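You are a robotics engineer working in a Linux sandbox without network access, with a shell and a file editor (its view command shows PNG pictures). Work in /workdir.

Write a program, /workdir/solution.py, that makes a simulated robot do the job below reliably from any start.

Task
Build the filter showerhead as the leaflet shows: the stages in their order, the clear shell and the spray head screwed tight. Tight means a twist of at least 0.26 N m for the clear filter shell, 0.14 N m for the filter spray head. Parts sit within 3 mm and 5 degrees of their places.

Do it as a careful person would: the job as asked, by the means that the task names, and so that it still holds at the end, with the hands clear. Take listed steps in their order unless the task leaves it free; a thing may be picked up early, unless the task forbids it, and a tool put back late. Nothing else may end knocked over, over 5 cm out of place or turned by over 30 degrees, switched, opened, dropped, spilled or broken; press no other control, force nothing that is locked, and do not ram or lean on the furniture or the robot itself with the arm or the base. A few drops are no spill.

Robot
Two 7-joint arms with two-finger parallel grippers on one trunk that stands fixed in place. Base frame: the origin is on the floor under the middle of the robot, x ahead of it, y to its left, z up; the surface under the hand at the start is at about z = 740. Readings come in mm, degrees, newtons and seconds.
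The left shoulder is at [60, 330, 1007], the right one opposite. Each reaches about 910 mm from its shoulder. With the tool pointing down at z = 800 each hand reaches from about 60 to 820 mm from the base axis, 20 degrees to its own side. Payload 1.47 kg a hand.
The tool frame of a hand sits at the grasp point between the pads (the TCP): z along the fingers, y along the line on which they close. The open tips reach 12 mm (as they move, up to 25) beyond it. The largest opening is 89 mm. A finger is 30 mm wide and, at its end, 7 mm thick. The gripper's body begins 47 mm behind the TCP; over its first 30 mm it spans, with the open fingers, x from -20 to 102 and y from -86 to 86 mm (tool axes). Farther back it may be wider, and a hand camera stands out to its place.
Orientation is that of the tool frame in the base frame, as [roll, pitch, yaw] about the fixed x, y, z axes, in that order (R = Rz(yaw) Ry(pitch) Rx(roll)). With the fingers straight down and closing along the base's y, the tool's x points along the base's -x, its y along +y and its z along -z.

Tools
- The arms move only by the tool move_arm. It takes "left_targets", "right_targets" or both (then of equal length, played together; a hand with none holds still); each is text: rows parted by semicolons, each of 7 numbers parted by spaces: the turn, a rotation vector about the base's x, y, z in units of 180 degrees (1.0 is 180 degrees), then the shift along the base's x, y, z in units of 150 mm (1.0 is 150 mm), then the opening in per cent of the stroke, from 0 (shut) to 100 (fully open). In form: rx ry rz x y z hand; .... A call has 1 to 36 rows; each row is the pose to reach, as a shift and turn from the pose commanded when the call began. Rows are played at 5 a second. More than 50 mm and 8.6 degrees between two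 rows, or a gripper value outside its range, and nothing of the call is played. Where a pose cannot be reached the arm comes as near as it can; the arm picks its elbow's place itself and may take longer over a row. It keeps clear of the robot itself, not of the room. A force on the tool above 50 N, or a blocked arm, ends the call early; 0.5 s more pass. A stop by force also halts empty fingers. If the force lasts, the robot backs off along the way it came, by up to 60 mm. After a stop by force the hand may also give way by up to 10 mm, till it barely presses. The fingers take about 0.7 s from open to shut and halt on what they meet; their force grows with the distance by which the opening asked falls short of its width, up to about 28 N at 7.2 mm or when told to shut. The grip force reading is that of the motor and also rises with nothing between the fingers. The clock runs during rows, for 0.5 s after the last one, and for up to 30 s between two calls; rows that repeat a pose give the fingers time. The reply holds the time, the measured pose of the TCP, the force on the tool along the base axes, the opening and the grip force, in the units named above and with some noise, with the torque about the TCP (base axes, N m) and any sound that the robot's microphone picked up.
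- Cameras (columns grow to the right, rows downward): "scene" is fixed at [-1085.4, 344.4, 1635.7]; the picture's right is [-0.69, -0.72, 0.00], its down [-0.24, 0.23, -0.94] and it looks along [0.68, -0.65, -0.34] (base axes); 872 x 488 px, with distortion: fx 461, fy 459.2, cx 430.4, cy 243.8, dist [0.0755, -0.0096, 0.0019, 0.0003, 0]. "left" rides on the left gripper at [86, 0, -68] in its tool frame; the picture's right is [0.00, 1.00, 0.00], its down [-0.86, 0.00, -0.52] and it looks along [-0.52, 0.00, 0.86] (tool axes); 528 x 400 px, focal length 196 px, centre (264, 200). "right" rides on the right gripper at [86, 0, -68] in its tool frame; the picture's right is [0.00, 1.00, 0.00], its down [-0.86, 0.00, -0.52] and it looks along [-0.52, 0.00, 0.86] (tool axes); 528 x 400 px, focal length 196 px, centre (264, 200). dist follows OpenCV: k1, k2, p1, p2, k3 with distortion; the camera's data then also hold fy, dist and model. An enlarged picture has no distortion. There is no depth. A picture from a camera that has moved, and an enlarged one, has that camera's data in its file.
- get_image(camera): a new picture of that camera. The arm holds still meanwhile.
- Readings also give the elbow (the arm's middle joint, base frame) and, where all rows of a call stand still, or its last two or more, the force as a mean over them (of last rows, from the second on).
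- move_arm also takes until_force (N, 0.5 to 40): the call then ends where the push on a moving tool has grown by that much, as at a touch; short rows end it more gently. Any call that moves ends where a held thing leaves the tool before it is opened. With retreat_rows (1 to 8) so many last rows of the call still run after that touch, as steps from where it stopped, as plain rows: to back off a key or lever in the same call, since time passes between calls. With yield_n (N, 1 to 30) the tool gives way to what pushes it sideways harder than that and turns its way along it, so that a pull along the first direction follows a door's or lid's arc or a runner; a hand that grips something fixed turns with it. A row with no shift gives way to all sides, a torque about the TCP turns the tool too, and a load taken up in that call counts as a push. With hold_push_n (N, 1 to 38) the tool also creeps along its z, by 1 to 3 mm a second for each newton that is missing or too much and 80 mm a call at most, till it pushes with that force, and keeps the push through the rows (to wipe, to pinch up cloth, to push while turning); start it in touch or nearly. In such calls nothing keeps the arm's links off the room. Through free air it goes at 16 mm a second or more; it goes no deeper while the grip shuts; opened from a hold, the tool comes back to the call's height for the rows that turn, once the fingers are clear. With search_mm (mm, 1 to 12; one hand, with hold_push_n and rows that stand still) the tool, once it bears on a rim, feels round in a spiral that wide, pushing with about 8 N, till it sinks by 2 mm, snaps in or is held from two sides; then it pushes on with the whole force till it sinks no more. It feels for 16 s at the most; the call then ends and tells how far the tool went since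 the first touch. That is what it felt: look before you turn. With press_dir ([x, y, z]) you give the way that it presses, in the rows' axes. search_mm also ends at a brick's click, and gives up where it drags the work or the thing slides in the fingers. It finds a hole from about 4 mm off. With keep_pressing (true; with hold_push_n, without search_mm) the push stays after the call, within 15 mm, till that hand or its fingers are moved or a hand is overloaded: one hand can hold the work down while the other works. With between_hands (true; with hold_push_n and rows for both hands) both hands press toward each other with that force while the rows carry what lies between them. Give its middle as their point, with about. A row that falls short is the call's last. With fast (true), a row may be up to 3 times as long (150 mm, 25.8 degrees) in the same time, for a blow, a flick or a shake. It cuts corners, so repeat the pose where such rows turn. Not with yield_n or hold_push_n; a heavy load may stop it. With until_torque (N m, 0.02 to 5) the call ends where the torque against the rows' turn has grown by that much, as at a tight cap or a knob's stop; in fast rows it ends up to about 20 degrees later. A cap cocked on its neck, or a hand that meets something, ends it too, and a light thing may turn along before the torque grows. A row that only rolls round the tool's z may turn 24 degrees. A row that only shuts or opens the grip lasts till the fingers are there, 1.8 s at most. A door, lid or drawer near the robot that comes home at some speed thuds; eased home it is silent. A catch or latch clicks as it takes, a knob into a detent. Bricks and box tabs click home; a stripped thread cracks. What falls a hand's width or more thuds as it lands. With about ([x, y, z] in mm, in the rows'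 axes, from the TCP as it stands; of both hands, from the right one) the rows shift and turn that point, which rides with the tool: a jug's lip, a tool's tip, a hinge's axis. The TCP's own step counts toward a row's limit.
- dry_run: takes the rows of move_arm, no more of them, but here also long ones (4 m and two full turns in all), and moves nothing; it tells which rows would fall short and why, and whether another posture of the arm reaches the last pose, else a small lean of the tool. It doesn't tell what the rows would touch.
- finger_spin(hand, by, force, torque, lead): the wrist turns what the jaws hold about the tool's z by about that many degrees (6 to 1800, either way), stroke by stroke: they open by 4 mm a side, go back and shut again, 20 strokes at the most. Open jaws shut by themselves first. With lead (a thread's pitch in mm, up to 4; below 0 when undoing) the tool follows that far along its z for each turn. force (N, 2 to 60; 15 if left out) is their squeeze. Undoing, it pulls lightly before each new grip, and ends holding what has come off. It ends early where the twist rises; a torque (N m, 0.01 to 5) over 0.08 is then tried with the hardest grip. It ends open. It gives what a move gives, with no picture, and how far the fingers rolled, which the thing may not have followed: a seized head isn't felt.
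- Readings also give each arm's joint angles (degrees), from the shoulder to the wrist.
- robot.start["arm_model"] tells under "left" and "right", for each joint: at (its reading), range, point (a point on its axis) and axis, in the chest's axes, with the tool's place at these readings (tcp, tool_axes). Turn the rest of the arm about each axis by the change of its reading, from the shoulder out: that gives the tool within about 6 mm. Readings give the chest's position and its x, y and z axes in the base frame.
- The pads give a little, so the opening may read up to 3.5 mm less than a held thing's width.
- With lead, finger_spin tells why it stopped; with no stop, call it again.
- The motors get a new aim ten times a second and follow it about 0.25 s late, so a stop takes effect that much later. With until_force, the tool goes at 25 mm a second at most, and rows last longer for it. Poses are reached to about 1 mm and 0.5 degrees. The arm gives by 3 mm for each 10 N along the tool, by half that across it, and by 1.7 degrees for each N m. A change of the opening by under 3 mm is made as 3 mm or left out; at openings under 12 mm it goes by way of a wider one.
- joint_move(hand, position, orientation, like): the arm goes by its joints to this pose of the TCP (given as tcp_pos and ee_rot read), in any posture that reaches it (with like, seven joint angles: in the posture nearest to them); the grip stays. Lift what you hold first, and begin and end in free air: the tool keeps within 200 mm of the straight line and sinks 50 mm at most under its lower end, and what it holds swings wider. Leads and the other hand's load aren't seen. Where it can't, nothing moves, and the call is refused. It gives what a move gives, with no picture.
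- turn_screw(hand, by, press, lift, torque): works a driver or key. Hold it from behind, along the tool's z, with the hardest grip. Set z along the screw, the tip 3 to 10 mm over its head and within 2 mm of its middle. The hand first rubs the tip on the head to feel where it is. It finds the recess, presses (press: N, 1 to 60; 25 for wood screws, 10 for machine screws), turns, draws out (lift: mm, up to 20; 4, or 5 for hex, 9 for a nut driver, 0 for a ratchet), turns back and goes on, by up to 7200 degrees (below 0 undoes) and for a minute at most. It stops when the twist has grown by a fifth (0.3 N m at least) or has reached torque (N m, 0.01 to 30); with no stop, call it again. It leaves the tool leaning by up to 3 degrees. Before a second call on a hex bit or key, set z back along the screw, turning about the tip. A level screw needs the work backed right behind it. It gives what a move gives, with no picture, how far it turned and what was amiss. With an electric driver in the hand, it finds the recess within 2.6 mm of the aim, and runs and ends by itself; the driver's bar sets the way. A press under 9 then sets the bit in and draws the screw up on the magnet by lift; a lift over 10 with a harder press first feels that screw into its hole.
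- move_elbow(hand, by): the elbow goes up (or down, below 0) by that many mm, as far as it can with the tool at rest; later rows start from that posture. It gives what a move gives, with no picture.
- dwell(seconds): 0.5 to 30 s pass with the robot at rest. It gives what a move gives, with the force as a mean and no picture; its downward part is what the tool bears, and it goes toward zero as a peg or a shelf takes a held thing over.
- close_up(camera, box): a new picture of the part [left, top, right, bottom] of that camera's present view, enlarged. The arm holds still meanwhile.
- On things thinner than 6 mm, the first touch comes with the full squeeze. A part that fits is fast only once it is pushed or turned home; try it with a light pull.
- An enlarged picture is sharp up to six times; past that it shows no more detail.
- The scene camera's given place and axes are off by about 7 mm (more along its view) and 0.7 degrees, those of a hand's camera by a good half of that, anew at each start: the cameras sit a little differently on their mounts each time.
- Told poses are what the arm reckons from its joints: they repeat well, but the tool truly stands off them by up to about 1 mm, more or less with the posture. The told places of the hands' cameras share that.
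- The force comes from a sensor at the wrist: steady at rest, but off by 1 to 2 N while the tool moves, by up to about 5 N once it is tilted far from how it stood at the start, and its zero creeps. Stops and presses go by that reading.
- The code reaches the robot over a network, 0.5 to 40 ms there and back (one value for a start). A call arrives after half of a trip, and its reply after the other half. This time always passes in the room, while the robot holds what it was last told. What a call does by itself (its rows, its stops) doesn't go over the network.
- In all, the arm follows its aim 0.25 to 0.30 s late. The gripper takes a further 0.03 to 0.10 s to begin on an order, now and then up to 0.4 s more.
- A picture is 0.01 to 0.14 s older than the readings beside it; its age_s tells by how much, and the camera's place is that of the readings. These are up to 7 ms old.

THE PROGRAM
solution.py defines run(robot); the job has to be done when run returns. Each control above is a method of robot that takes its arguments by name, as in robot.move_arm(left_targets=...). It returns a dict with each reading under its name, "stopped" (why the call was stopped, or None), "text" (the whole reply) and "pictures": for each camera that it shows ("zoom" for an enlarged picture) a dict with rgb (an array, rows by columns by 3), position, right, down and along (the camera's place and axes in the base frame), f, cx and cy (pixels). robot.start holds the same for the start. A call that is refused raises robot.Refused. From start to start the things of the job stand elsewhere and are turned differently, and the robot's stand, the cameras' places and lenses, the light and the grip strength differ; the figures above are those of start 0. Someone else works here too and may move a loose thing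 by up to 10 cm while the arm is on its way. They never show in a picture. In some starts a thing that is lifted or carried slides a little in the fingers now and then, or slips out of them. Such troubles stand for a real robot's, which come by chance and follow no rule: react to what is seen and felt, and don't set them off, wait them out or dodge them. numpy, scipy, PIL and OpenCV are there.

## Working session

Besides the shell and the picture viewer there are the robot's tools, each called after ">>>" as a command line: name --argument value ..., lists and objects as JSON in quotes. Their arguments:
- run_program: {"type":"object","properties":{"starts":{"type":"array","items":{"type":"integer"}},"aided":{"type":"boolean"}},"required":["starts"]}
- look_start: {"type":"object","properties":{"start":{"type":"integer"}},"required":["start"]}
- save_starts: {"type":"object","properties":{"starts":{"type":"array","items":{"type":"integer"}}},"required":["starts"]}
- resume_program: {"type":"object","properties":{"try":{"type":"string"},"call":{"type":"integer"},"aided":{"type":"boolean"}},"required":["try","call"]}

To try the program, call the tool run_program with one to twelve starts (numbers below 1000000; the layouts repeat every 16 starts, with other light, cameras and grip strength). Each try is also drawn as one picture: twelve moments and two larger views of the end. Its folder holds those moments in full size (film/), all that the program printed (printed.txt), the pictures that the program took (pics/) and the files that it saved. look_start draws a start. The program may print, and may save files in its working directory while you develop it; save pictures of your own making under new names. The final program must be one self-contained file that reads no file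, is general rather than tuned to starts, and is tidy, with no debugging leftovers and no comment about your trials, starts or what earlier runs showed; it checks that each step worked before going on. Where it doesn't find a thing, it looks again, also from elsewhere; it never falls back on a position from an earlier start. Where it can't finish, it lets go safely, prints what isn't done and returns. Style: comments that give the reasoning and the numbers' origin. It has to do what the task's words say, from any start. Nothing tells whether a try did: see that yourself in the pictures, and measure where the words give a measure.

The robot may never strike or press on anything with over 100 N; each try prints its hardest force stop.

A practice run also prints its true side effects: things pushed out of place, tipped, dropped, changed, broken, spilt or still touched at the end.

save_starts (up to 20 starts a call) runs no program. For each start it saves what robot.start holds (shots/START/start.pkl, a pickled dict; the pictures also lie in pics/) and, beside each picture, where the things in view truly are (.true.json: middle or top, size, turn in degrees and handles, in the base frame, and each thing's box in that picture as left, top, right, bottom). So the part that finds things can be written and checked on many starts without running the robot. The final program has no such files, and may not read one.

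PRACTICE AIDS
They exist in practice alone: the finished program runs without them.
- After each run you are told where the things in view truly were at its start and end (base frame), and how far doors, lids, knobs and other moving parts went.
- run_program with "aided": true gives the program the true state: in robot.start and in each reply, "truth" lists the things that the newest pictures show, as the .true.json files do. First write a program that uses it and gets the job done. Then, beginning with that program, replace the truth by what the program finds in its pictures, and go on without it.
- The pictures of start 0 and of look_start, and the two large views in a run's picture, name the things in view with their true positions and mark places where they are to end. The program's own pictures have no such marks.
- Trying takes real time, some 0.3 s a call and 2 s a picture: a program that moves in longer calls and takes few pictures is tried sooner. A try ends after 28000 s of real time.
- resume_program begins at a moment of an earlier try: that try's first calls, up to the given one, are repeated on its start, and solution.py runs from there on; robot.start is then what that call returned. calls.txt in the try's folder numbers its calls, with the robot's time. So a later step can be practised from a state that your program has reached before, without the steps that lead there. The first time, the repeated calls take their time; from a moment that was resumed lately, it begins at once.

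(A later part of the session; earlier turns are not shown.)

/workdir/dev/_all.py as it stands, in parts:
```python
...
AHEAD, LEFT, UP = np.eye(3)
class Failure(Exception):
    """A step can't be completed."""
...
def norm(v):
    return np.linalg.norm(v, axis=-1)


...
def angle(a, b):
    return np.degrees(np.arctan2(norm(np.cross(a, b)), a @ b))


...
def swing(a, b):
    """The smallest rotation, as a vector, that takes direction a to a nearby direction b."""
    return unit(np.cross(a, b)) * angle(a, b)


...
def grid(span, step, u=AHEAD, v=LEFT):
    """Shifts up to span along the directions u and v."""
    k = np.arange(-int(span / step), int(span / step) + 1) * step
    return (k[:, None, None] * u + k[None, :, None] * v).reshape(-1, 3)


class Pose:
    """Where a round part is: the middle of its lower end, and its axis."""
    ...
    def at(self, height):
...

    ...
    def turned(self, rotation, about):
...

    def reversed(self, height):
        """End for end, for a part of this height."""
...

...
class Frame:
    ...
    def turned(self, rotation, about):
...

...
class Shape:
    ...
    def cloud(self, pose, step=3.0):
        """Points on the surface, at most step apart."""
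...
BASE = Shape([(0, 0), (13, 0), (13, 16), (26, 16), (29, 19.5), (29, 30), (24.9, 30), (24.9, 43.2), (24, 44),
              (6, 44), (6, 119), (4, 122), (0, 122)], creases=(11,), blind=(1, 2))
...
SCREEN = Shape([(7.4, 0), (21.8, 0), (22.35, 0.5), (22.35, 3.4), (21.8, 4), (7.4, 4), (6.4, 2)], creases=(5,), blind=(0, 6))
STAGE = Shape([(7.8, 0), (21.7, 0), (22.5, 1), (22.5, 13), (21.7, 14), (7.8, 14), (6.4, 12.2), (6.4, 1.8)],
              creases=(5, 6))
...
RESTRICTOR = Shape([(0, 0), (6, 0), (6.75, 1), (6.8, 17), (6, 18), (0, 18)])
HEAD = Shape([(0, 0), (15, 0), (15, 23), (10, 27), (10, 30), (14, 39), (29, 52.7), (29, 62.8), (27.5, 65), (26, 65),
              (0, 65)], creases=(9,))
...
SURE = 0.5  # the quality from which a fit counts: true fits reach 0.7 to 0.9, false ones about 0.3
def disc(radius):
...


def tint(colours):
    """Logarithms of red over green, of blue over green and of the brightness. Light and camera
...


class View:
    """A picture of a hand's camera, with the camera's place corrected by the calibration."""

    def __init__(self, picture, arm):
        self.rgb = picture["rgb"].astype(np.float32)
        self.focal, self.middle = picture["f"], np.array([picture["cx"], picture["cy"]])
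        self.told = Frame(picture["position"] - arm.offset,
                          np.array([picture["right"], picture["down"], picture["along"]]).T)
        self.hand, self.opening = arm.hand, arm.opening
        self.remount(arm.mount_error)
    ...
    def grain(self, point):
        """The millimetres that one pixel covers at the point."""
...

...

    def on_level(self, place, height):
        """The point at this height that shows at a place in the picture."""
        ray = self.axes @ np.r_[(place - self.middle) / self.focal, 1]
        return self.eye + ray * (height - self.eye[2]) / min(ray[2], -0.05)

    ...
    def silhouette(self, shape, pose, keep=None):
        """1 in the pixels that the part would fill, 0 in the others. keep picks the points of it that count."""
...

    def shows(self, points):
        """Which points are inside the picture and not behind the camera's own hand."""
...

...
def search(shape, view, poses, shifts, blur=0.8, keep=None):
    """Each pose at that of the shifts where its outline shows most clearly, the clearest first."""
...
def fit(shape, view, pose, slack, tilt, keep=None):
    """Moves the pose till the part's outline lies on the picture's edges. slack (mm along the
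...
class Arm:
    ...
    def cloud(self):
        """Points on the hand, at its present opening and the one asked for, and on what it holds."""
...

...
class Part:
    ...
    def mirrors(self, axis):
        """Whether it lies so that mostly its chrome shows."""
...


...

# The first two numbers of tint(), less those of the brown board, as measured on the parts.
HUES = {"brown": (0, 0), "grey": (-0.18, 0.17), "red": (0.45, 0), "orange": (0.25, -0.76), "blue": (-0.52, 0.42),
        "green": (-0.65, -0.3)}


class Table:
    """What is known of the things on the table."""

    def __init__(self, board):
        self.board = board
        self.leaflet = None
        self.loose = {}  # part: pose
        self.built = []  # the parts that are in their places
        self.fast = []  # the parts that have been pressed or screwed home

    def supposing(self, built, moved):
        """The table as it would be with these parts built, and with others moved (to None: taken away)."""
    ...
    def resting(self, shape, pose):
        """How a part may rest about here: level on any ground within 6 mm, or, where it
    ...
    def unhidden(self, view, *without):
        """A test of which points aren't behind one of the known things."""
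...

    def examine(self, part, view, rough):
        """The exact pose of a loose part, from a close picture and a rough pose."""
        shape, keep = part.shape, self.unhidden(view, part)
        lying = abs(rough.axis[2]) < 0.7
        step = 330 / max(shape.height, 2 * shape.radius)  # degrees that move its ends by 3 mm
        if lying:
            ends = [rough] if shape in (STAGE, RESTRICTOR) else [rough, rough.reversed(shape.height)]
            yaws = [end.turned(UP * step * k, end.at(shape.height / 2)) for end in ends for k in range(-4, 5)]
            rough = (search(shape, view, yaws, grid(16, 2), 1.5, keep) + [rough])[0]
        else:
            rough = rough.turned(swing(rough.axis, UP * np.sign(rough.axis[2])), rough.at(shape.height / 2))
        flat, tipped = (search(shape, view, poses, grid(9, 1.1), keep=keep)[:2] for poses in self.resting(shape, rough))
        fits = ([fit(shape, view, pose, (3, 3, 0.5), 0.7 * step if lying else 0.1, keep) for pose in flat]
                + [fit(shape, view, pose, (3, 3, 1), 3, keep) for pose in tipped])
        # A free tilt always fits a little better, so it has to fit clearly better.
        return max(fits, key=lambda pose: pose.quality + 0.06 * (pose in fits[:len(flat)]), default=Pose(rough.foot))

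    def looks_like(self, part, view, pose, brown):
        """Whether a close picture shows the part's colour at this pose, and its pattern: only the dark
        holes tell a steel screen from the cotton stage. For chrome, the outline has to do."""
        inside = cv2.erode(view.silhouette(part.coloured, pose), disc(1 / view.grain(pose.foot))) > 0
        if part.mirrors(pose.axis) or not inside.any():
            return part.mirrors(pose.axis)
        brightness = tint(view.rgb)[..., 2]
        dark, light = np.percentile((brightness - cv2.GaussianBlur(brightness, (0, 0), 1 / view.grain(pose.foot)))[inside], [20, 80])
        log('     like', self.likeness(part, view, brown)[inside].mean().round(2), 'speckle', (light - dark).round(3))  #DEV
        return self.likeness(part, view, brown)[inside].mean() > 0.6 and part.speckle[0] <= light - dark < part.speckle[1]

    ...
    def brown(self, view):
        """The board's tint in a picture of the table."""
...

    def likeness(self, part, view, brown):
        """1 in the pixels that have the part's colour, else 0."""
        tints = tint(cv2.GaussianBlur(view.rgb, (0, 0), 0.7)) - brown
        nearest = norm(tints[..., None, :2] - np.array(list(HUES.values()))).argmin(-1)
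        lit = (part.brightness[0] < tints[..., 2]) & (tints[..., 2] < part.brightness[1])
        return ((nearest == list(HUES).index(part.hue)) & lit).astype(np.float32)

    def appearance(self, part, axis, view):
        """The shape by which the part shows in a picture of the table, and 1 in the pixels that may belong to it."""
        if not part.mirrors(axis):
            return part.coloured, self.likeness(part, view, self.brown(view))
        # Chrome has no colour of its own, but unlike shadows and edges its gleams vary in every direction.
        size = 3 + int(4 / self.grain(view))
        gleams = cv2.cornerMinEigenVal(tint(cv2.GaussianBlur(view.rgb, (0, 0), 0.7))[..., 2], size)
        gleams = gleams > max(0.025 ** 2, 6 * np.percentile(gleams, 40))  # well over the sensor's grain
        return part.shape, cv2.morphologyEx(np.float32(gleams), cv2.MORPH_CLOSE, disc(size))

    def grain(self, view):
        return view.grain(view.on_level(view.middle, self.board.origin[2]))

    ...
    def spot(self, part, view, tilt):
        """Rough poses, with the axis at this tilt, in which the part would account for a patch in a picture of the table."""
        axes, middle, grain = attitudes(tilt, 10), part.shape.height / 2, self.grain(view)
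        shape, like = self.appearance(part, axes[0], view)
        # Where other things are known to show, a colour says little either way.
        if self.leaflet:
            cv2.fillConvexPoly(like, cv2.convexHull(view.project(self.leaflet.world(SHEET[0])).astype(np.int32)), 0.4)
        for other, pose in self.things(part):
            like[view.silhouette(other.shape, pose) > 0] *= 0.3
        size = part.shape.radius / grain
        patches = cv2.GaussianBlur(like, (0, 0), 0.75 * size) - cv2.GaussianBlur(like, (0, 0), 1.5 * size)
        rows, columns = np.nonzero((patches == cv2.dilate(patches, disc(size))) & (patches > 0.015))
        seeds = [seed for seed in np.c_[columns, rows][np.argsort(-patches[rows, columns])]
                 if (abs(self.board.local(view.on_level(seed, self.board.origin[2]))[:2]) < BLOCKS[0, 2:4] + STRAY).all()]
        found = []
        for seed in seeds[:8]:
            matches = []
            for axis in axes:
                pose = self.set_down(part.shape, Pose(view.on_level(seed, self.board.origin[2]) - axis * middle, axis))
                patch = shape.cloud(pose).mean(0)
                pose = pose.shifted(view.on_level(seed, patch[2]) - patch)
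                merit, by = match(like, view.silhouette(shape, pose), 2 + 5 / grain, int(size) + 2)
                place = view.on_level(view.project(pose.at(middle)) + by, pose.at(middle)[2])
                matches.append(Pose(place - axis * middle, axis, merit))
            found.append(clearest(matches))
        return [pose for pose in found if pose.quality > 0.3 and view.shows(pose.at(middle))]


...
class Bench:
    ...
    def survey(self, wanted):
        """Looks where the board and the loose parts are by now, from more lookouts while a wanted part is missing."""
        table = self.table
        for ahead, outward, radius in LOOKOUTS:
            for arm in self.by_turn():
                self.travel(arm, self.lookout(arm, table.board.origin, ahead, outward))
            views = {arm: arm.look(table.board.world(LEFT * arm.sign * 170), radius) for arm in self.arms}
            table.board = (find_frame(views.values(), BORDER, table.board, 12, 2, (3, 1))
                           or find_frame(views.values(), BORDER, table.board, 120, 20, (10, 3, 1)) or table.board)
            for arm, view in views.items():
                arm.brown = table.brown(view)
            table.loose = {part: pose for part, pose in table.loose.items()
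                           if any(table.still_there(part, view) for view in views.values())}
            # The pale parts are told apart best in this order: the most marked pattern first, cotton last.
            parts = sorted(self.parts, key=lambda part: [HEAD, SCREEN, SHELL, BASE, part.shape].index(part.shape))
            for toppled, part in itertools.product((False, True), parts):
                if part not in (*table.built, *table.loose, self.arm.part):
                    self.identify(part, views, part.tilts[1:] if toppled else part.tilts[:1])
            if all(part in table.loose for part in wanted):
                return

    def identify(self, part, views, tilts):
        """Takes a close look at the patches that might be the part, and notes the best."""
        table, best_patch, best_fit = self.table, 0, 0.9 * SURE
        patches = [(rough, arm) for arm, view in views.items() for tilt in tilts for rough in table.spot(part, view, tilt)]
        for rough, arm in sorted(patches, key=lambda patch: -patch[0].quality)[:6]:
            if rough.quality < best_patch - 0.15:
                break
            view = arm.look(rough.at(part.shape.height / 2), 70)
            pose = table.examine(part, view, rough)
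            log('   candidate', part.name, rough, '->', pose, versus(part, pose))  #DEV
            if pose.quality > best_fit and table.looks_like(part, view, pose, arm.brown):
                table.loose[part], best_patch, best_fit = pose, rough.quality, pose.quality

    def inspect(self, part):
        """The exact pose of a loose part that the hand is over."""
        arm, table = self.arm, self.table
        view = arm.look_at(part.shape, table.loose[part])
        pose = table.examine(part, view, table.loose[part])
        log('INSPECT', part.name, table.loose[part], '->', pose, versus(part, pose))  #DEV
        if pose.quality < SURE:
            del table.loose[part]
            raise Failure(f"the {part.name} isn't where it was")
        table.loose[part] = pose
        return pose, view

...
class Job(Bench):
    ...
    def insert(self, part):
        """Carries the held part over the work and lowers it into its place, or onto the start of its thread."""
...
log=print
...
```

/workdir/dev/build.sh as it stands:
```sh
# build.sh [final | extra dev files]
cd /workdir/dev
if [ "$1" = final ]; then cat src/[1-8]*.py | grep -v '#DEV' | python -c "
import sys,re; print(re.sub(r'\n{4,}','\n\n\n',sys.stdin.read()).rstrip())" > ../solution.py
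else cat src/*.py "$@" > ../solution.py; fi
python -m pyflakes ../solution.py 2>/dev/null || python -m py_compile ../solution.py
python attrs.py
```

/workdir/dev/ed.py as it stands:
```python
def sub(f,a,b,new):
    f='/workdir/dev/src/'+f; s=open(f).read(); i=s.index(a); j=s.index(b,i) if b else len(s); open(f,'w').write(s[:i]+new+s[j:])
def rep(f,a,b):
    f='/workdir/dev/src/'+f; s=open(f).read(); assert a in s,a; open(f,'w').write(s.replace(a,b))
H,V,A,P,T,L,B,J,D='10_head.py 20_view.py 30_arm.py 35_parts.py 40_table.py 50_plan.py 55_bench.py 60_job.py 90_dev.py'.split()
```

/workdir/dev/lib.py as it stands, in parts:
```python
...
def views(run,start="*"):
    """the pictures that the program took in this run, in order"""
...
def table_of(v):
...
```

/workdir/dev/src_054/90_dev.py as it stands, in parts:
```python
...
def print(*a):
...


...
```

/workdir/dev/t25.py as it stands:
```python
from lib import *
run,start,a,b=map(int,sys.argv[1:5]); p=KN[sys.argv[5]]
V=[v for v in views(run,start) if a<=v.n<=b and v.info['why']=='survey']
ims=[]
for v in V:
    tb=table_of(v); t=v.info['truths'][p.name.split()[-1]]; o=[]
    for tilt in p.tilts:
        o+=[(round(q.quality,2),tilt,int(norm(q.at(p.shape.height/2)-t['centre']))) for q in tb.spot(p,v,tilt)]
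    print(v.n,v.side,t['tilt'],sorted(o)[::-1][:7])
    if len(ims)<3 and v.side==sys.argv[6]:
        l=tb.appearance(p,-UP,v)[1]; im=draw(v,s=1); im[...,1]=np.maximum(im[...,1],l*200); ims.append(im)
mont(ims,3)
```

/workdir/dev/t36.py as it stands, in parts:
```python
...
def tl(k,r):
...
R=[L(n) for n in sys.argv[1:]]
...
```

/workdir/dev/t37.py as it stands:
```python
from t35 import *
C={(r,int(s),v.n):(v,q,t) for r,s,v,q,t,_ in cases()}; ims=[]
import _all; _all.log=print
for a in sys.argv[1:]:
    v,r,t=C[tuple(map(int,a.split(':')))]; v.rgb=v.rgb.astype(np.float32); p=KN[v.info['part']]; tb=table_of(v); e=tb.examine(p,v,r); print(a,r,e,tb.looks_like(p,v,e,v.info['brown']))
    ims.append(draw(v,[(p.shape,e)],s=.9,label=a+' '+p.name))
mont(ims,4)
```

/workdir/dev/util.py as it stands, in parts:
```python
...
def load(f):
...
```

View /workdir/dev/a.png

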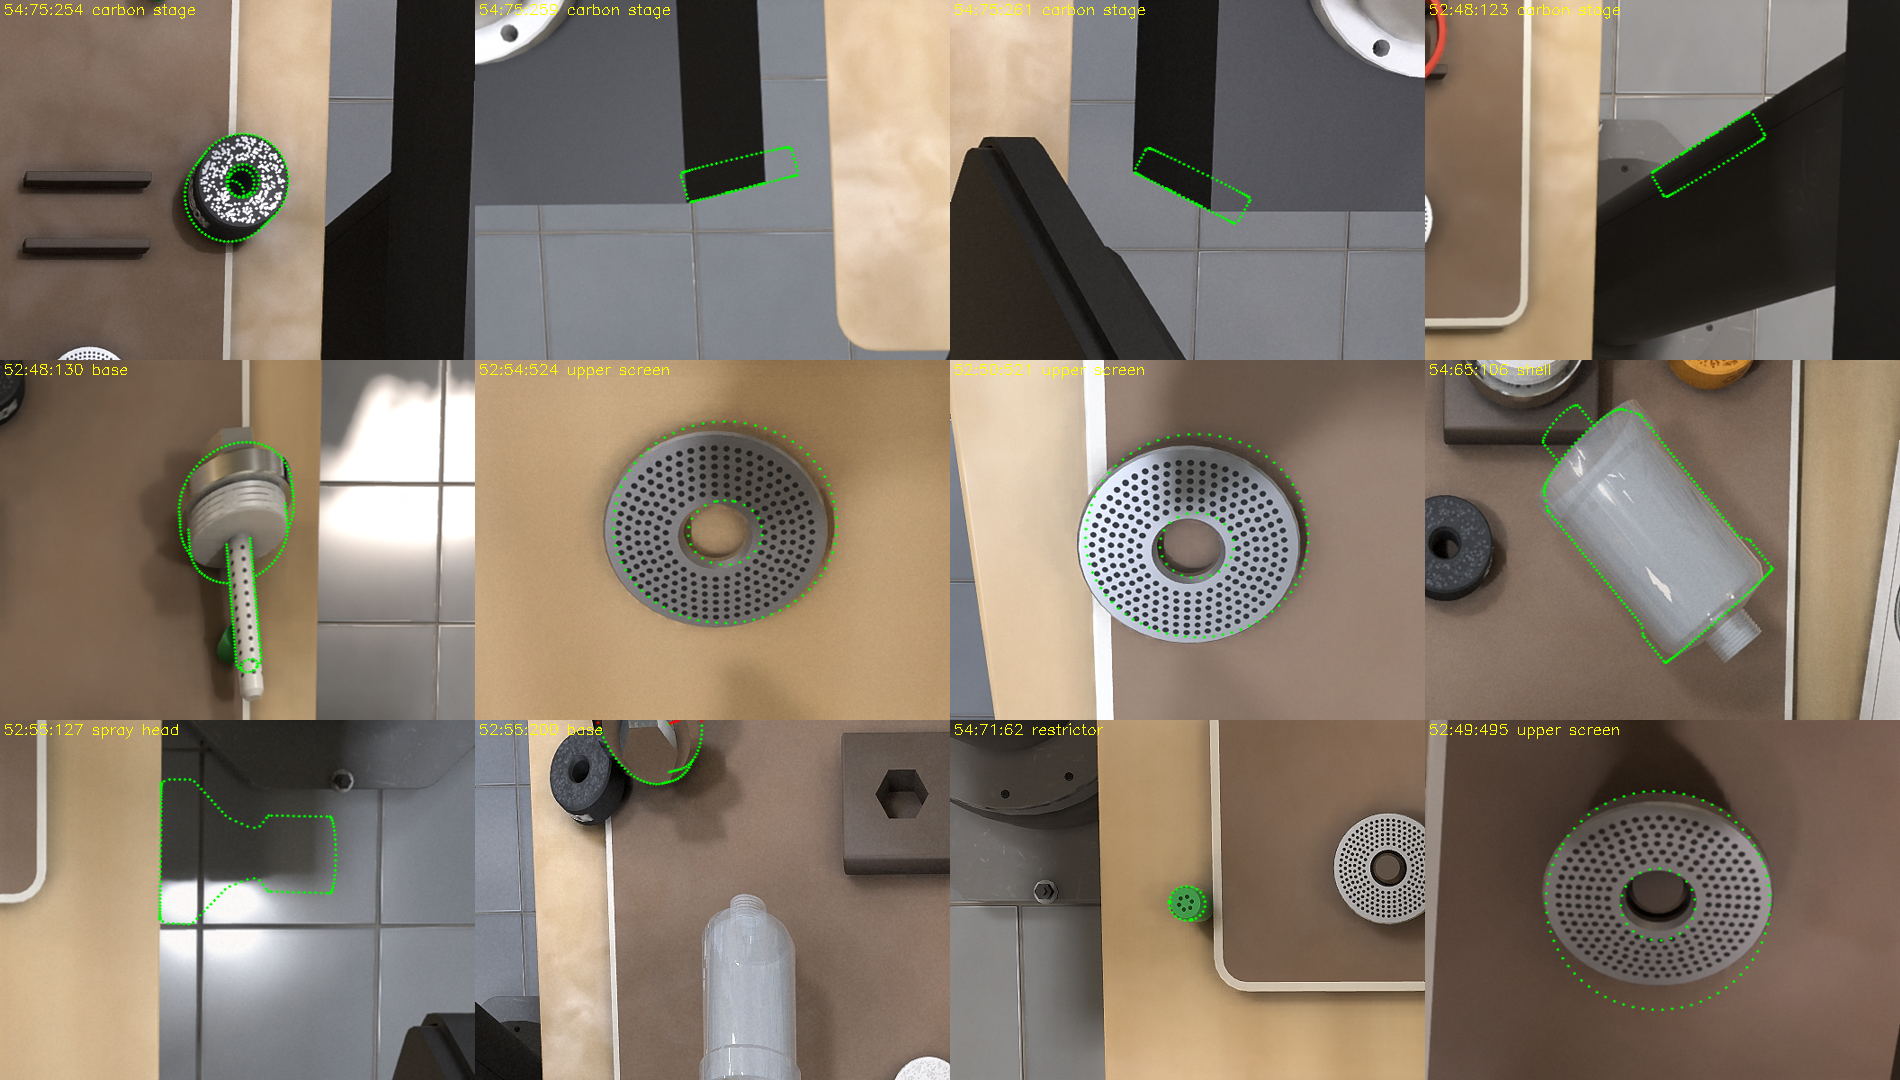

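```bash
cd /workdir/dev; cat > /tmp/e.py <<'E'
from ed import *
sub(T,'    def examine(','    def looks_like(','''    def examine(self, part, view, rough):
        """The exact pose of a loose part, from a close picture and a rough pose."""
        shape, keep, middle = part.shape, self.unhidden(view, part), part.shape.height / 2
        step = np.degrees(3 / max(middle, shape.radius))  # this turn moves its ends by 3 mm
        lying = abs(rough.axis[2]) < 0.7
        if lying:
            ends = [rough] if shape in (STAGE, RESTRICTOR) else [rough, rough.reversed(shape.height)]
            starts = [pose for end in ends for pose in search(
                shape, view, [end.turned(UP * step * k, end.at(middle)) for k in range(-4, 5)], grid(16, 2), 1.5, keep)[:1]]
        else:
            starts = [rough.turned(swing(rough.axis, UP * np.sign(rough.axis[2])), rough.at(middle))]
        flat, tipped = [], [rough] + search(shape, view, [rough], grid(9, 1.1), keep=keep)
        for start in starts:
            levels, tips = self.resting(shape, start)
            flat += levels + search(shape, view, levels, grid(9, 1.1), keep=keep)[:2]
            tipped += search(shape, view, tips, grid(9, 1.1), keep=keep)[:2]
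        flat = [fit(shape, view, pose, (3, 3, 0.5), 0.7 * step if lying else 0.1, keep) for pose in flat]
        tipped = [fit(shape, view, pose, (3, 3, 2), 3, keep) for pose in tipped]
        # A free tilt always fits a little better, so it has to fit clearly better.
        return max(flat + tipped, key=lambda pose: pose.quality + 0.06 * (pose in flat))

''')
E
PYTHONPATH=. python /tmp/e.py; export OMP_NUM_THREADS=1; python -c "import lib"; python t35.py 0 b & python t35.py 1 b; wait; python t36.py a b
```

```text
440 344.5064311027527
440 365.9057939052582
52 48 131 base identify | rej q0.36 [133.1 -83.5  22. ] t51 | WRONG q0.50 [134.  -85.   22.9] t52 true 94
52 48 339 lower screen identify | ok q0.56 [-0.   0.2 -0.7] t0 | WRONG q0.98 [-0.7  0.2 -4.6] t1 true 0
52 49 100 shell identify | miss q0.41 [-12.5  15.1   0.1] t89 | ok q0.76 [-0.9  1.3  0.4] t92 true 92
52 49 495 upper screen inspect | miss q0.33 [-3.7 -0.1 -3.9] t0 | WRONG q0.71 [-3.  -0.  -3.9] t23 true 22
52 49 502 upper screen inspect | miss q0.49 [-2.4  0.1 -4.4] t18 | WRONG q0.68 [-3.   0.3 -3.9] t23 true 22
52 50 288 lower screen identify | ok q0.70 [-0.6  0.4 -1.6] t0 | WRONG q0.99 [-1.3  0.1 -4.9] t2 true 0
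52 50 518 upper screen identify | ok q0.67 [-0.6  0.4 -1.1] t0 | WRONG q0.84 [-2.3  1.7 -4.5] t3 true 0
52 50 521 upper screen inspect | miss q0.47 [ 1.1  0.6 -1.2] t0 | ok q0.90 [-0.6 -0.5 -0.9] t0 true 0
52 50 674 restrictor identify | rej q0.31 [-1.   1.2  0.9] t0 | WRONG q0.61 [-1.4  0.3  1.8] t8 true 90
52 54 49 lower screen identify | ok q0.72 [-0.7 -0.6 -1.3] t0 | WRONG q0.99 [-1.5 -0.3 -4.2] t2 true 0
52 54 51 upper screen identify | ok q0.72 [-0.7 -0.5 -1.3] t0 | WRONG q0.99 [-1.4 -0.3 -4.1] t2 true 0
52 54 520 upper screen identify | ok q0.68 [-0.3 -0.5 -1.1] t0 | WRONG q0.93 [-1.2 -1.4 -5.1] t4 true 0
52 54 524 upper screen inspect | miss q0.36 [ 2.1  0.5 -1. ] t0 | ok q0.78 [ 0.2 -1.4 -1.5] t1 true 0
52 54 531 upper screen inspect | miss q0.31 [ 2.1  0.4 -1. ] t0 | ok q0.76 [ 0.3 -1.3 -1.3] t1 true 0
52 55 155 base identify | rej q0.41 [ 2.7  6.5 25.7] t60 | WRONG q0.45 [ 2.7  3.3 22.7] t58 true 104
52 55 265 base identify | rej q0.44 [ 2.2  9.9 24.5] t64 | WRONG q0.47 [ 2.5  7.5 23.9] t60 true 104
52 55 319 base identify | rej q0.22 [-130.3 -161.2   10.6] t75 | WRONG q0.47 [-136.7 -168.7   -7.5] t105 true 104
52 57 48 lower screen identify | ok q0.84 [-1.7  0.8 -1.1] t0 | WRONG q1.00 [-2.2  1.  -3.4] t1 true 0
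52 57 49 lower screen identify | ok q0.74 [-1.1 -0.6 -1. ] t0 | WRONG q1.00 [-1.8 -1.  -3.8] t2 true 0
52 57 51 upper screen identify | ok q0.76 [-1.1 -0.6 -1. ] t0 | WRONG q0.97 [-1.7 -0.9 -3.7] t2 true 0
52 59 409 lower screen inspect | ok q0.68 [ 0.3 -0.3 -1.3] t0 | WRONG q0.81 [ 0.2 -1.1 -2.1] t1 true 0
52 59 590 upper screen identify | ok q0.78 [-0.7  1.2 -1.5] t0 | WRONG q0.97 [-1.3  0.9 -4. ] t2 true 0
52 61 327 lower screen inspect | ok q0.73 [ 1.3  0.5 -1.6] t12 | WRONG q0.74 [ 1.6  0.7 -2.6] t12 true 11
54 65 106 shell identify | miss q0.44 [-11.3  14.3  -1.2] t90 | ok q0.71 [ 0.3  0.3 -0.5] t92 true 92
54 65 188 shell identify | miss q0.34 [-6.3 17.4  1.8] t88 | ok q0.62 [ 0.6  0.5 -0.6] t92 true 92
54 66 50 lower screen identify | ok q0.73 [ 0.6  0.4 -1.3] t0 | WRONG q0.97 [-0.1  0.7 -4.3] t2 true 0
54 66 53 upper screen identify | ok q0.73 [ 0.6  0.4 -1.3] t0 | WRONG q0.97 [-0.2  0.6 -4.3] t2 true 0
54 68 514 restrictor identify | rej q0.35 [-2.6 -1.   1.1] t0 | WRONG q0.47 [-2.5 -1.1  0.7] t2 true 90
54 68 694 restrictor inspect | rej q0.45 [0.4 3.9 1.1] t0 | WRONG q0.52 [0.3 4.  1.3] t2 true 90
54 75 295 carbon stage identify | WRONG q0.48 [-83.  359.4   6.5] t90 | rej q0.41 [-83.  359.4   6.5] t90 true 0
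Counter({'ok': 521, 'rej': 326, 'WRONG': 21, 'miss': 12})
Counter({'ok': 513, 'rej': 320, 'WRONG': 43, 'miss': 4})
```

```bash
cd /workdir/dev; cat > /tmp/e.py <<'E'
from ed import *
rep(T,'(3, 3, 2), 3, keep) for pose in tipped','(3, 3, 1), 3, keep) for pose in tipped')
sub(T,'''        flat, tipped = [], [rough] +''','''        for start in starts:''','''        flat, tipped = ([rough], []) if angle(rough.axis, UP) < 4 else ([], [rough])  # a shadow may mislead the search
''')
rep(T,'flat += levels + search','flat += search')
E
PYTHONPATH=. python /tmp/e.py; export OMP_NUM_THREADS=1; python -c "import lib"; python t35.py 0 b & python t35.py 1 b; wait; python t36.py a b; cat >> t36.py <<'E'
import os
if os.environ.get('Q'):
    Q=collections.defaultdict(list)
    for k,r in R[-1].items():
        good=np.linalg.norm(r[1])<4 and tl(k,r)<7
        if r[5] or good: Q[k[3].split()[-1],r[2]>40,k[4],good].append(r[0])
    for k,q in sorted(Q.items()): print(*k,len(q),np.round(100*np.array(sorted(q,reverse=not k[3])[:8])).astype(int))
E
Q=1 python t36.py b b
```

```text
440 273.97816467285156
440 283.63728523254395
52 49 100 shell identify | miss q0.41 [-12.5  15.1   0.1] t89 | ok q0.76 [-0.9  1.3  0.4] t92 true 92
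52 49 495 upper screen inspect | miss q0.33 [-3.7 -0.1 -3.9] t0 | WRONG q0.63 [-3.3  0.  -4.9] t22 true 22
52 49 502 upper screen inspect | miss q0.49 [-2.4  0.1 -4.4] t18 | WRONG q0.61 [-3.3  0.2 -4.9] t22 true 22
52 50 521 upper screen inspect | miss q0.47 [ 1.1  0.6 -1.2] t0 | ok q0.90 [-0.6 -0.5 -1. ] t0 true 0
52 54 524 upper screen inspect | miss q0.36 [ 2.1  0.5 -1. ] t0 | ok q0.66 [ 0.3 -0.9 -1.3] t0 true 0
52 54 531 upper screen inspect | miss q0.31 [ 2.1  0.4 -1. ] t0 | ok q0.66 [ 0.3 -1.  -1.3] t0 true 0
52 55 319 base identify | rej q0.22 [-130.3 -161.2   10.6] t75 | WRONG q0.47 [-136.7 -168.7   -7.5] t105 true 104
52 57 128 base identify | WRONG q0.49 [-0.9 10.8 17.9] t74 | rej q0.40 [ 2.1  5.3 27.5] t52 true 104
54 65 106 shell identify | miss q0.44 [-11.3  14.3  -1.2] t90 | ok q0.71 [ 0.3  0.3 -0.5] t92 true 92
54 65 188 shell identify | miss q0.34 [-6.3 17.4  1.8] t88 | ok q0.62 [ 0.6  0.5 -0.6] t92 true 92
54 75 295 carbon stage identify | WRONG q0.48 [-83.  359.4   6.5] t90 | rej q0.41 [-83.  359.4   6.5] t90 true 0
Counter({'ok': 521, 'rej': 326, 'WRONG': 21, 'miss': 12})
Counter({'ok': 527, 'rej': 327, 'WRONG': 22, 'miss': 4})
Counter({'ok': 527, 'rej': 327, 'WRONG': 22, 'miss': 4})
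Counter({'ok': 527, 'rej': 327, 'WRONG': 22, 'miss': 4})
base False identify True 23 [75 77 77 77 78 78 78 79]
base False inspect True 30 [77 77 77 79 79 79 80 81]
base True identify False 9 [63 57 47 44 43 43 41 41]
base True identify True 2 [48 77]
base True inspect False 1 [54]
base True inspect True 5 [69 72 85 88 95]
head False identify True 13 [69 77 78 80 81 83 84 86]
head False inspect True 11 [71 85 86 86 86 87 88 88]
head True identify False 2 [64 62]
restrictor False identify False 6 [82 81 47 46 45 43]
restrictor False identify True 28 [70 73 74 75 77 77 78 79]
restrictor False inspect False 1 [45]
restrictor False inspect True 16 [80 80 83 84 85 85 85 91]
screen False identify False 2 [91 41]
screen False identify True 42 [56 67 68 70 72 72 73 73]
screen False inspect False 2 [63 61]
screen False inspect True 56 [66 66 69 70 72 73 74 75]
seal False identify True 20 [79 79 79 81 82 84 85 86]
seal False inspect True 31 [80 82 83 83 83 83 83 83]
shell True identify False 1 [45]
shell True identify True 39 [62 69 70 71 74 76 78 78]
shell True inspect True 44 [63 63 67 67 68 72 75 75]
stage False identify True 80 [66 67 68 70 72 73 73 74]
stage False inspect True 93 [86 86 88 88 88 89 89 89]
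stage True identify False 9 [51 50 49 48 46 41 41 40]
```

```bash
cd /workdir/dev; export OMP_NUM_THREADS=1; python t25.py 52 55 108 160 base left; python t25.py 52 57 108 135 base left;  python t25.py 52 61 108 135 base left; python t25.py 52 55 108 160 base left > /dev/null
```

```text
115 left 104 [(0.55, 52, 182), (0.51, 104.5, 190), (0.5, 52, 29), (0.47, 104.5, 55), (0.46, 104.5, 183), (0.45, 52, 168), (0.45, 52, 73)]
116 right 104 [(0.49, 52, 83), (0.48, 104.5, 32), (0.42, 104.5, 272), (0.42, 52, 278), (0.41, 104.5, 141), (0.41, 52, 159), (0.4, 0, 286)]
125 left 104 [(0.56, 52, 31), (0.54, 104.5, 56), (0.5, 52, 238), (0.49, 0, 179), (0.48, 104.5, 248), (0.48, 104.5, 166), (0.46, 104.5, 218)]
126 right 104 [(0.49, 104.5, 501), (0.48, 52, 381), (0.47, 0, 49), (0.46, 104.5, 421), (0.45, 52, 74), (0.44, 104.5, 280), (0.43, 104.5, 136)]
141 left 104 [(0.96, 0, 324), (0.62, 52, 150), (0.58, 104.5, 144), (0.55, 104.5, 58), (0.55, 52, 38), (0.52, 104.5, 237), (0.5, 0, 119)]
142 right 104 [(0.62, 0, 511), (0.53, 104.5, 187), (0.53, 52, 206), (0.52, 52, 473), (0.52, 0, 194), (0.51, 104.5, 526), (0.47, 104.5, 319)]
152 left 104 [(0.58, 104.5, 61), (0.57, 52, 33), (0.54, 0, 244), (0.53, 52, 427), (0.52, 104.5, 237), (0.52, 52, 248), (0.52, 52, 203)]
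153 right 104 [(0.55, 0, 316), (0.53, 52, 179), (0.5, 104.5, 525), (0.5, 104.5, 252), (0.5, 0, 504), (0.48, 52, 474), (0.48, 52, 85)]
116 left 104 [(0.55, 52, 231), (0.52, 104.5, 234), (0.43, 52, 200), (0.41, 104.5, 155), (0.41, 0, 133), (0.4, 0, 253), (0.39, 104.5, 148)]
117 right 104 [(0.53, 104.5, 11), (0.53, 52, 54), (0.5, 52, 201), (0.46, 104.5, 203), (0.42, 104.5, 406), (0.42, 104.5, 182), (0.4, 0, 45)]
125 left 104 [(0.58, 104.5, 61), (0.58, 52, 27), (0.51, 52, 143), (0.5, 52, 321), (0.5, 0, 162), (0.49, 104.5, 131), (0.47, 0, 273)]
126 right 104 [(0.55, 104.5, 246), (0.54, 0, 260), (0.51, 104.5, 12), (0.5, 52, 32), (0.5, 0, 161), (0.49, 52, 238), (0.47, 0, 44)]
110 left 104 [(0.57, 52, 37), (0.55, 104.5, 58), (0.52, 52, 70), (0.49, 104.5, 29), (0.46, 104.5, 225), (0.43, 52, 226), (0.42, 52, 158)]
111 right 104 [(0.52, 104.5, 38), (0.52, 52, 78), (0.44, 104.5, 206), (0.44, 52, 493), (0.4, 0, 516), (0.39, 52, 209), (0.38, 52, 370)]
120 left 104 [(0.63, 104.5, 53), (0.63, 52, 49), (0.49, 104.5, 182), (0.49, 52, 61), (0.49, 0, 45), (0.46, 104.5, 14), (0.46, 52, 179)]
121 right 104 [(0.59, 0, 314), (0.57, 52, 68), (0.54, 104.5, 20), (0.5, 104.5, 374), (0.47, 0, 513), (0.43, 52, 374), (0.41, 104.5, 256)]
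130 left 104 [(0.59, 52, 33), (0.54, 104.5, 60), (0.52, 104.5, 45), (0.49, 52, 79), (0.43, 104.5, 302), (0.43, 52, 305), (0.42, 0, 210)]
131 right 104 [(0.5, 52, 580), (0.47, 0, 519), (0.45, 104.5, 571), (0.45, 104.5, 487), (0.43, 52, 500), (0.43, 0, 634), (0.42, 52, 381)]
```

View /workdir/dev/a.png

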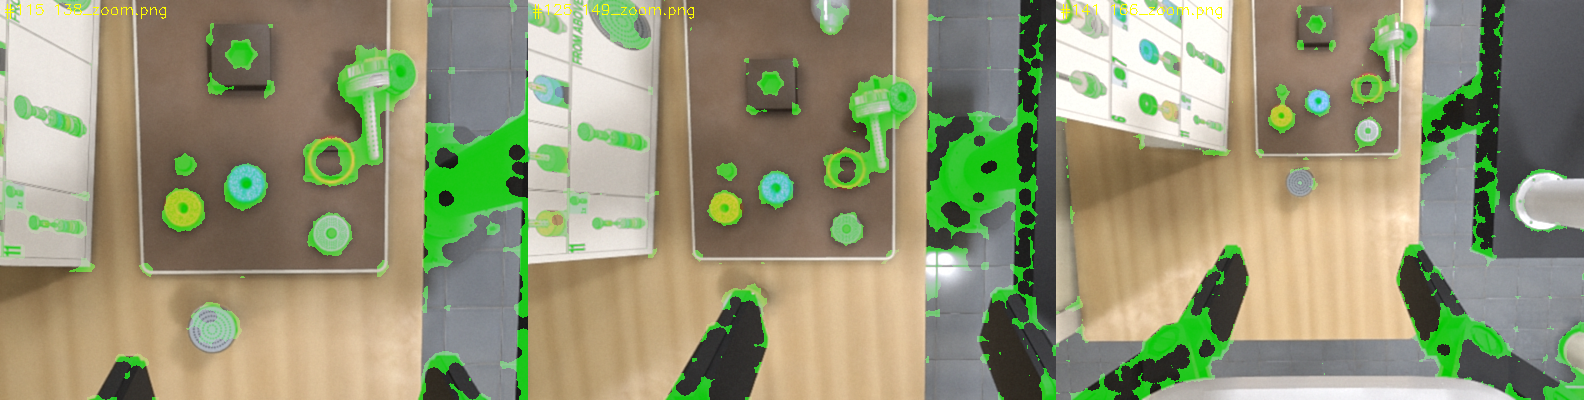

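```bash
cd /workdir/dev; cat > /tmp/e.py <<'E'
from ed import *
sub(T,'    def likeness(','    def appearance(','''    def likeness(self, part, view, brown):
        """1 in the pixels that have the part's colour, else 0."""
        hues, brightness = view.hues(brown)
        return np.float32((hues == part.hue) & (part.brightness[0] < brightness) & (brightness < part.brightness[1]))

''')
sub(T,'''# The first two numbers of tint()''','''

class Table''','')
rep(V,'''class View:
''','''# The first two numbers of tint(), less those of the brown board, as measured on the parts.
HUES = {"brown": (0, 0), "grey": (-0.18, 0.17), "red": (0.45, 0), "orange": (0.25, -0.76), "blue": (-0.52, 0.42),
        "green": (-0.65, -0.3)}


class View:
''')
rep(V,'''    def on_level(self''','''    def hues(self, brown):
        """The nearest of the HUES for each pixel, and its brightness, given the board's tint."""
        tints = tint(cv2.GaussianBlur(self.rgb, (0, 0), 0.7)) - brown
        return np.array([*HUES])[norm(tints[..., None, :2] - [*HUES.values()]).argmin(-1)], tints[..., 2]

    def on_level(self''')
sub(T,'''        rows, columns = np.nonzero((patches ==''','''        seeds = [''','''        # The table's wood is brown like the board, unlike the floor and the robot beyond its edge.
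        on_table = cv2.GaussianBlur(np.float32(view.hues(self.brown(view))[0] == "brown"), (0, 0), 35 / grain) > 0.25
        rows, columns = np.nonzero((patches == cv2.dilate(patches, disc(size))) & (patches > 0.015) & on_table)
''')
rep(T,'view.shows(pose.at(middle))]','view.shows(shape.cloud(pose)).mean() > 0.8]')
E
PYTHONPATH=. python /tmp/e.py; cat > t38.py <<'E'
"""spot test on toppled parts"""
import sys; sys.path.insert(0,'.')
from lib import *
import _all,re,time; _all.log=lambda *a:None
def cases():
    if os.path.exists('tcases.pkl'): return pickle.load(open('tcases.pkl','rb'))
    C=[]
    for d in sorted(glob.glob('/workdir/runs/05[24]_start*')+['/workdir/runs/049_start37']):
        run,st=int(d.split('/')[-1][:3]),d.split('start')[-1]; cnt=collections.Counter()
        for v in views(run,st):
            i=v.info
            if i['why']!='survey': continue
            for p in K:
                n=p.name.split(); n=n[0] if n[-1]=='stage' else n[-1]; t=i['truths'].get(n)
                if t and t['n']==v.n and len(p.tilts)>1 and abs(t['tilt']-p.tilts[0])>35 and v.shows(np.array(t['centre'])+grid(40,40)).all():
                    key=(n,tuple(np.round(np.array(t['centre'])/20))); cnt[key]+=1
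                    if cnt[key]<=5: C.append((run,st,v,p.name,t))
    pickle.dump(C,open('tcases.pkl','wb')); return C
def variant(k):
    def appearance(self, part, axis, view):
        like=self.likeness(part, view, self.brown(view))
        if not part.mirrors(axis): return part.coloured, like
        size = 3 + int(4 / self.grain(view))
        gleams = cv2.cornerMinEigenVal(tint(cv2.GaussianBlur(view.rgb, (0, 0), 0.7))[..., 2], size)
        gleams = gleams > max(0.025 ** 2, 6 * np.percentile(gleams, 40))
        g=cv2.morphologyEx(np.float32(gleams), cv2.MORPH_CLOSE, disc(size))
        if k==0: return part.shape,g
        e=cv2.erode(g,disc(size/2))
        return part.shape,[0,np.maximum(e,like),(g+like)/2,np.maximum(.7*e,like)][k]
    return appearance
if __name__=='__main__':
  R=collections.defaultdict(lambda:collections.defaultdict(list))
  for run,st,v,name,t in cases():
    p=KN[name]; tb=table_of(v); tb.loose.pop(p,None)
    for k in sys.argv[1:]:
        if k!='-': Table.appearance=variant(int(k))
        o=sorted([(q.quality,abs(tilt-t['tilt'])<20 and norm(q.at(p.shape.height/2)-t['centre'])<17) for tilt in p.tilts[1:] for q in tb.spot(p,v,tilt)])[::-1]
        R[run,st,name,t['tilt']][k].append(next((f'{j}:{q:.1f}' for j,(q,g) in enumerate(o) if g),'  -  '))
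  for k,r in R.items(): print(*k,*('| '+' '.join(x) for x in r.values()))
E
export OMP_NUM_THREADS=1; python -c "
import t38; print(len(t38.cases()))"; python t38.py 0 1 > /tmp/o1 & python t38.py 2 3 > /tmp/o2; wait; paste /tmp/o1 <(cut -d'|' -f2- /tmp/o2)
```

```text
67
49 37 spray head 180 | 0:0.8 0:0.8 0:0.8 0:0.9 0:0.8 | 0:0.8 0:0.9 0:0.9 0:0.8 0:0.8	 0:0.5 0:0.5 0:0.5 0:0.6 0:0.5 | 0:0.6 0:0.7 0:0.7 0:0.6 0:0.6
49 37 shell 0 |   -     -     -     -     -   |   -     -     -     -     -  	   -     -     -     -     -   |   -     -     -     -     -  
52 48 base 94 |   -     -   1:0.6   -     -   |   -   1:0.8 1:0.6   -   0:0.7	 0:0.6 1:0.7 1:0.5   -     -   | 1:0.7 0:0.8 1:0.6   -   0:0.7
52 48 shell 0 |   -     -     -     -     -   |   -     -     -     -     -  	   -     -     -     -     -   |   -     -     -     -     -  
52 49 base 104 |   -   1:0.5   -   3:0.6 |   -   1:0.6 1:0.6 0:0.6	   -   1:0.5 0:0.5 0:0.4 | 0:0.5 1:0.6 0:0.6 0:0.6
52 50 restrictor 90 | 0:1.0 0:1.0 0:1.0 0:1.0 0:1.0 | 0:1.0 0:1.0 0:1.0 0:1.0 0:1.0	 0:1.0 0:1.0 0:1.0 0:1.0 0:1.0 | 0:1.0 0:1.0 0:1.0 0:1.0 0:1.0
52 50 shell 0 |   -     -   |   -     -  	   -     -   |   -     -  
52 55 base 104 |   -     -     -     -     -   | 0:0.6 0:0.6   -   2:0.6 0:0.6	 1:0.4 0:0.5 1:0.4 0:0.4 0:0.4 | 0:0.6 0:0.6 1:0.4 2:0.6 0:0.6
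52 57 base 104 | 1:0.5   -   1:0.5 | 0:0.6 0:0.6 0:0.6	 0:0.4 0:0.5 0:0.5 | 0:0.5 0:0.6 0:0.5
52 60 restrictor 90 | 0:1.0 1:0.9 0:0.9 0:0.9 0:1.0 | 0:1.0 1:0.9 0:0.9 0:0.9 0:1.0	 0:1.0 1:0.9 0:0.9 0:0.9 0:1.0 | 0:1.0 1:0.9 0:0.9 0:0.9 0:1.0
52 60 shell 0 |   -     -   |   -     -  	   -     -   |   -     -  
52 61 base 104 |   -   5:0.5   -     -   |   -     -     -   1:0.7	   -   0:0.5 1:0.4 0:0.4 | 1:0.5 0:0.6 1:0.6 0:0.6
52 63 restrictor 90 | 0:0.9 0:0.9 0:0.9 0:1.0 0:0.9 | 0:0.9 0:0.9 0:0.9 0:1.0 0:0.9	 0:0.9 0:0.9 0:0.9 0:1.0 0:0.9 | 0:0.9 0:0.9 0:0.9 0:1.0 0:0.9
52 63 shell 0 |   -     -   |   -     -  	   -     -   |   -     -  
54 68 restrictor 90 | 0:1.0 0:1.0 0:0.9 1:0.9 0:1.0 | 0:1.0 0:1.0 0:0.9 1:0.9 0:1.0	 0:1.0 0:1.0 0:0.9 1:0.9 0:1.0 | 0:1.0 0:1.0 0:0.9 1:0.9 0:1.0
54 68 shell 0 |   -     -     -     -     -   |   -     -     -     -     -  	   -     -     -     -     -   |   -     -     -     -     -  
```

```bash
cd /workdir/dev; cat > /tmp/e.py <<'E'
from ed import *
sub(T,'''        if not part.mirrors(axis):
            return part.coloured''','''    def grain(self, view)''','''        like = self.likeness(part, view, self.brown(view))
        if not part.mirrors(axis):
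            return part.coloured, like
        # Chrome has no colour of its own, but unlike shadows and edges its gleams vary in every direction.
        size = 3 + int(4 / self.grain(view))
        gleams = cv2.cornerMinEigenVal(view.hues(0)[1], size)
        gleams = np.float32(gleams > max(0.025 ** 2, 6 * np.percentile(gleams, 40)))  # well over the sensor's grain
        return part.shape, np.maximum(like, 0.7 * cv2.erode(cv2.dilate(gleams, disc(size)), disc(1.5 * size)))

''')
rep(T,'and 1 in the pixels that may belong to it','and up to 1 in the pixels that may belong to it')
rep(B,'''                if part not in (*table.built, *table.loose, self.arm.part):
                    self.identify(part, views, part.tilts[1:] if toppled else part.tilts[:1])
''','''                known = table.loose[part].quality if part in table.loose else 0
                if part not in (*table.built, self.arm.part) and known < SURE + 0.1:
                    tilts, doubt = (part.tilts[1:], 0.05) if toppled else (part.tilts[:1], -0.05)
                    self.identify(part, views, tilts, max(known, SURE + doubt))
''')
rep(B,'''    def identify(self, part, views, tilts):
        """Takes a close look at the patches that might be the part, and notes the best."""
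        table, best_patch, best_fit = self.table, 0, 0.9 * SURE
''','''    def identify(self, part, views, tilts, best_fit):
        """Takes a close look at the patches that might be the part, and notes the best if it beats best_fit."""
        table, best_patch = self.table, 0
''')
E
PYTHONPATH=. python /tmp/e.py; cat > t39.py <<'E'
from t35 import *
import _all
O={**pickle.load(open('/tmp/b0.pkl','rb')),**pickle.load(open('/tmp/b1.pkl','rb'))}; Q=collections.defaultdict(list)
for run,st,v,r,t,true in cases():
    p=KN[v.info['part']]; o=O[run,st,v.n,p.name,v.info['why'],true]
    if v.info['why']!='identify' or o[0]<.6 or not true or o[2]>5: continue
    v.rgb=v.rgb.astype(np.float32); tb=table_of(v); e=Pose(o[1]+t['centre']-UP*p.shape.height/2)
    for q in K:
        if q is p or (q.shape in(STAGE,SCREEN) and p.shape in (STAGE,SCREEN,HEAD,BASE) and q.name!='upper screen'):
            inside=cv2.erode(v.silhouette(p.coloured,e),disc(1/v.grain(e.foot)))>0
            Q[q.name[:6].replace('upper','lower'),p.name[:6].replace('upper','lower')].append(tb.likeness(q,v,v.info['brown'])[inside].mean())
for k,a in sorted(Q.items()):
    a=np.sort(a)
    if k[0]==k[1]: print(*k,'min',a[:5])
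    elif a[-1]>.1: print(*k,'       max',a[::-1][:5])
E
export OMP_NUM_THREADS=1; python t39.py; python t38.py - | grep -v shell
```

```text
base base min [0.75 0.76 0.82 0.87 0.91]
carbon carbon min [0.51 0.53 0.64 0.66 0.71]
carbon lower         max [1.   0.32 0.31 0.27 0.25]
carbon spray         max [0.27 0.2  0.18 0.18 0.17]
copper copper min [1. 1. 1. 1. 1.]
cotton base        max [1.   1.   0.98 0.97 0.97]
cotton carbon        max [0.65 0.64 0.61 0.6  0.56]
cotton cotton min [0.96 0.97 0.97 0.99 0.99]
cotton lower         max [1. 1. 1. 1. 1.]
cotton minera        max [0.21 0.17 0.16 0.06 0.05]
cotton spray         max [0.99 0.98 0.97 0.95 0.95]
lower  base        max [1.   1.   0.98 0.97 0.97]
lower  carbon        max [0.65 0.64 0.61 0.6  0.56]
lower  cotton        max [1. 1. 1. 1. 1.]
lower  lower  min [0.86 0.86 0.9  0.9  0.91]
lower  minera        max [0.21 0.17 0.16 0.06 0.05]
lower  spray         max [0.99 0.98 0.97 0.95 0.95]
minera minera min [0.79 0.83 0.84 0.94 0.95]
restri restri min [0.98 1.   1.   1.   1.  ]
seal seal min [1. 1. 1. 1. 1.]
spray  spray  min [0.91 0.91 0.92 0.93 0.93]
49 37 spray head 180 | 0:0.6 0:0.7 0:0.7 0:0.6 0:0.6
52 48 base 94 | 1:0.7 0:0.8   -     -   0:0.7
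52 49 base 104 | 1:0.5 1:0.6 0:0.6 0:0.6
52 50 restrictor 90 | 0:1.0 0:1.0 0:1.0 0:1.0 0:1.0
52 55 base 104 | 0:0.6 0:0.6   -   2:0.6 0:0.6
52 57 base 104 | 0:0.5 0:0.6 0:0.5
52 60 restrictor 90 | 0:1.0 1:0.9 0:0.9 0:0.9 0:1.0
52 61 base 104 | 1:0.5 0:0.6 1:0.6 0:0.6
52 63 restrictor 90 | 0:0.9 0:0.9 0:0.9 0:1.0 0:0.9
54 68 restrictor 90 | 0:1.0 0:1.0 0:0.9 1:0.9 0:1.0
```

```bash
cd /workdir/dev; cat > /tmp/e.py <<'E'
from ed import *
rep(T,"[inside].mean() > 0.6 and","[inside].mean() > 0.5 and")
rep(T,'''        self.fast = []  # the parts that have been pressed or screwed home
''','''        self.fast = []  # the parts that have been pressed or screwed home
        self.refuted = collections.defaultdict(list)  # part: poses that a closer look has belied
''')
rep(B,'''            log('   candidate',''','''            pose.quality -= 0.1 * sum(norm(other.foot - pose.foot) < 8 for other in table.refuted[part])
            log('   candidate',''')
rep(B,'''            del table.loose[part]
            raise Failure(f"the {part.name} isn't where it was")''','''            table.refuted[part].append(table.loose.pop(part))
            raise Failure("it isn't where it was")''')
E
PYTHONPATH=. python /tmp/e.py; python resume.py 54 68 509
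```

```text
unknown attrs: []
unused: [] []
```

>>> resume_program --try "054_start68" --call 509 --aided true

```text
start 68: the program ran to its end; ended at 1308 s after 129 calls; force stops 0; side effects: none; picture: runs/062_start68/film.png
truly, at the start (base frame, mm): shower filter base middle [446.0, -40.0, 809.0], turned 58.0 degrees; filter housing seal middle [498.0, 59.0, 757.0], turned -89.0 degrees; steel filter screen middle [496.0, 149.0, 758.0], turned -89.0 degrees; cotton filter stage middle [695.0, -384.0, 747.0], turned 97.0 degrees; copper filter stage middle [728.0, -4.0, 755.0], turned -76.0 degrees; carbon filter stage middle [528.0, -51.0, 755.0], turned -95.0 degrees; mineral filter stage middle [571.0, 68.0, 755.0], turned -169.0 degrees; steel filter screen middle [504.0, -281.0, 758.0], turned -89.0 degrees; flow restrictor middle [431.0, -201.0, 757.0], turned -105.0 degrees; clear filter shell middle [654.0, -200.0, 776.0], turned -179.0 degrees; filter spray head middle [672.0, -84.0, 780.0], turned 10.0 degrees; brown work board middle [585.0, -64.0, 752.0], turned -89.0 degrees
truly, at the end (base frame, mm): shower filter base middle [610.0, -64.0, 809.0], turned -32.0 degrees; filter housing seal middle [611.0, -63.0, 780.0], turned -92.0 degrees; steel filter screen middle [610.0, -64.0, 794.0], turned -30.0 degrees; cotton filter stage middle [610.0, -63.0, 803.0], turned 156.0 degrees; copper filter stage middle [610.0, -63.0, 817.0], turned -18.0 degrees; carbon filter stage middle [610.0, -63.0, 831.0], turned -93.0 degrees; mineral filter stage middle [610.0, -63.0, 845.0], turned -169.0 degrees; steel filter screen middle [610.0, -63.0, 854.0], turned -89.0 degrees; flow restrictor middle [610.0, -64.0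, 895.0], turned 2.0 degrees; clear filter shell middle [610.0, -64.0, 837.0], turned 167.0 degrees; filter spray head middle [610.0, -64.0, 916.0], turned 128.0 degrees
#635 The spray head is tightened with 0.29 N m.
#637 The showerhead is built.
638 calls 23 pictures 722 s, cpu 168
```

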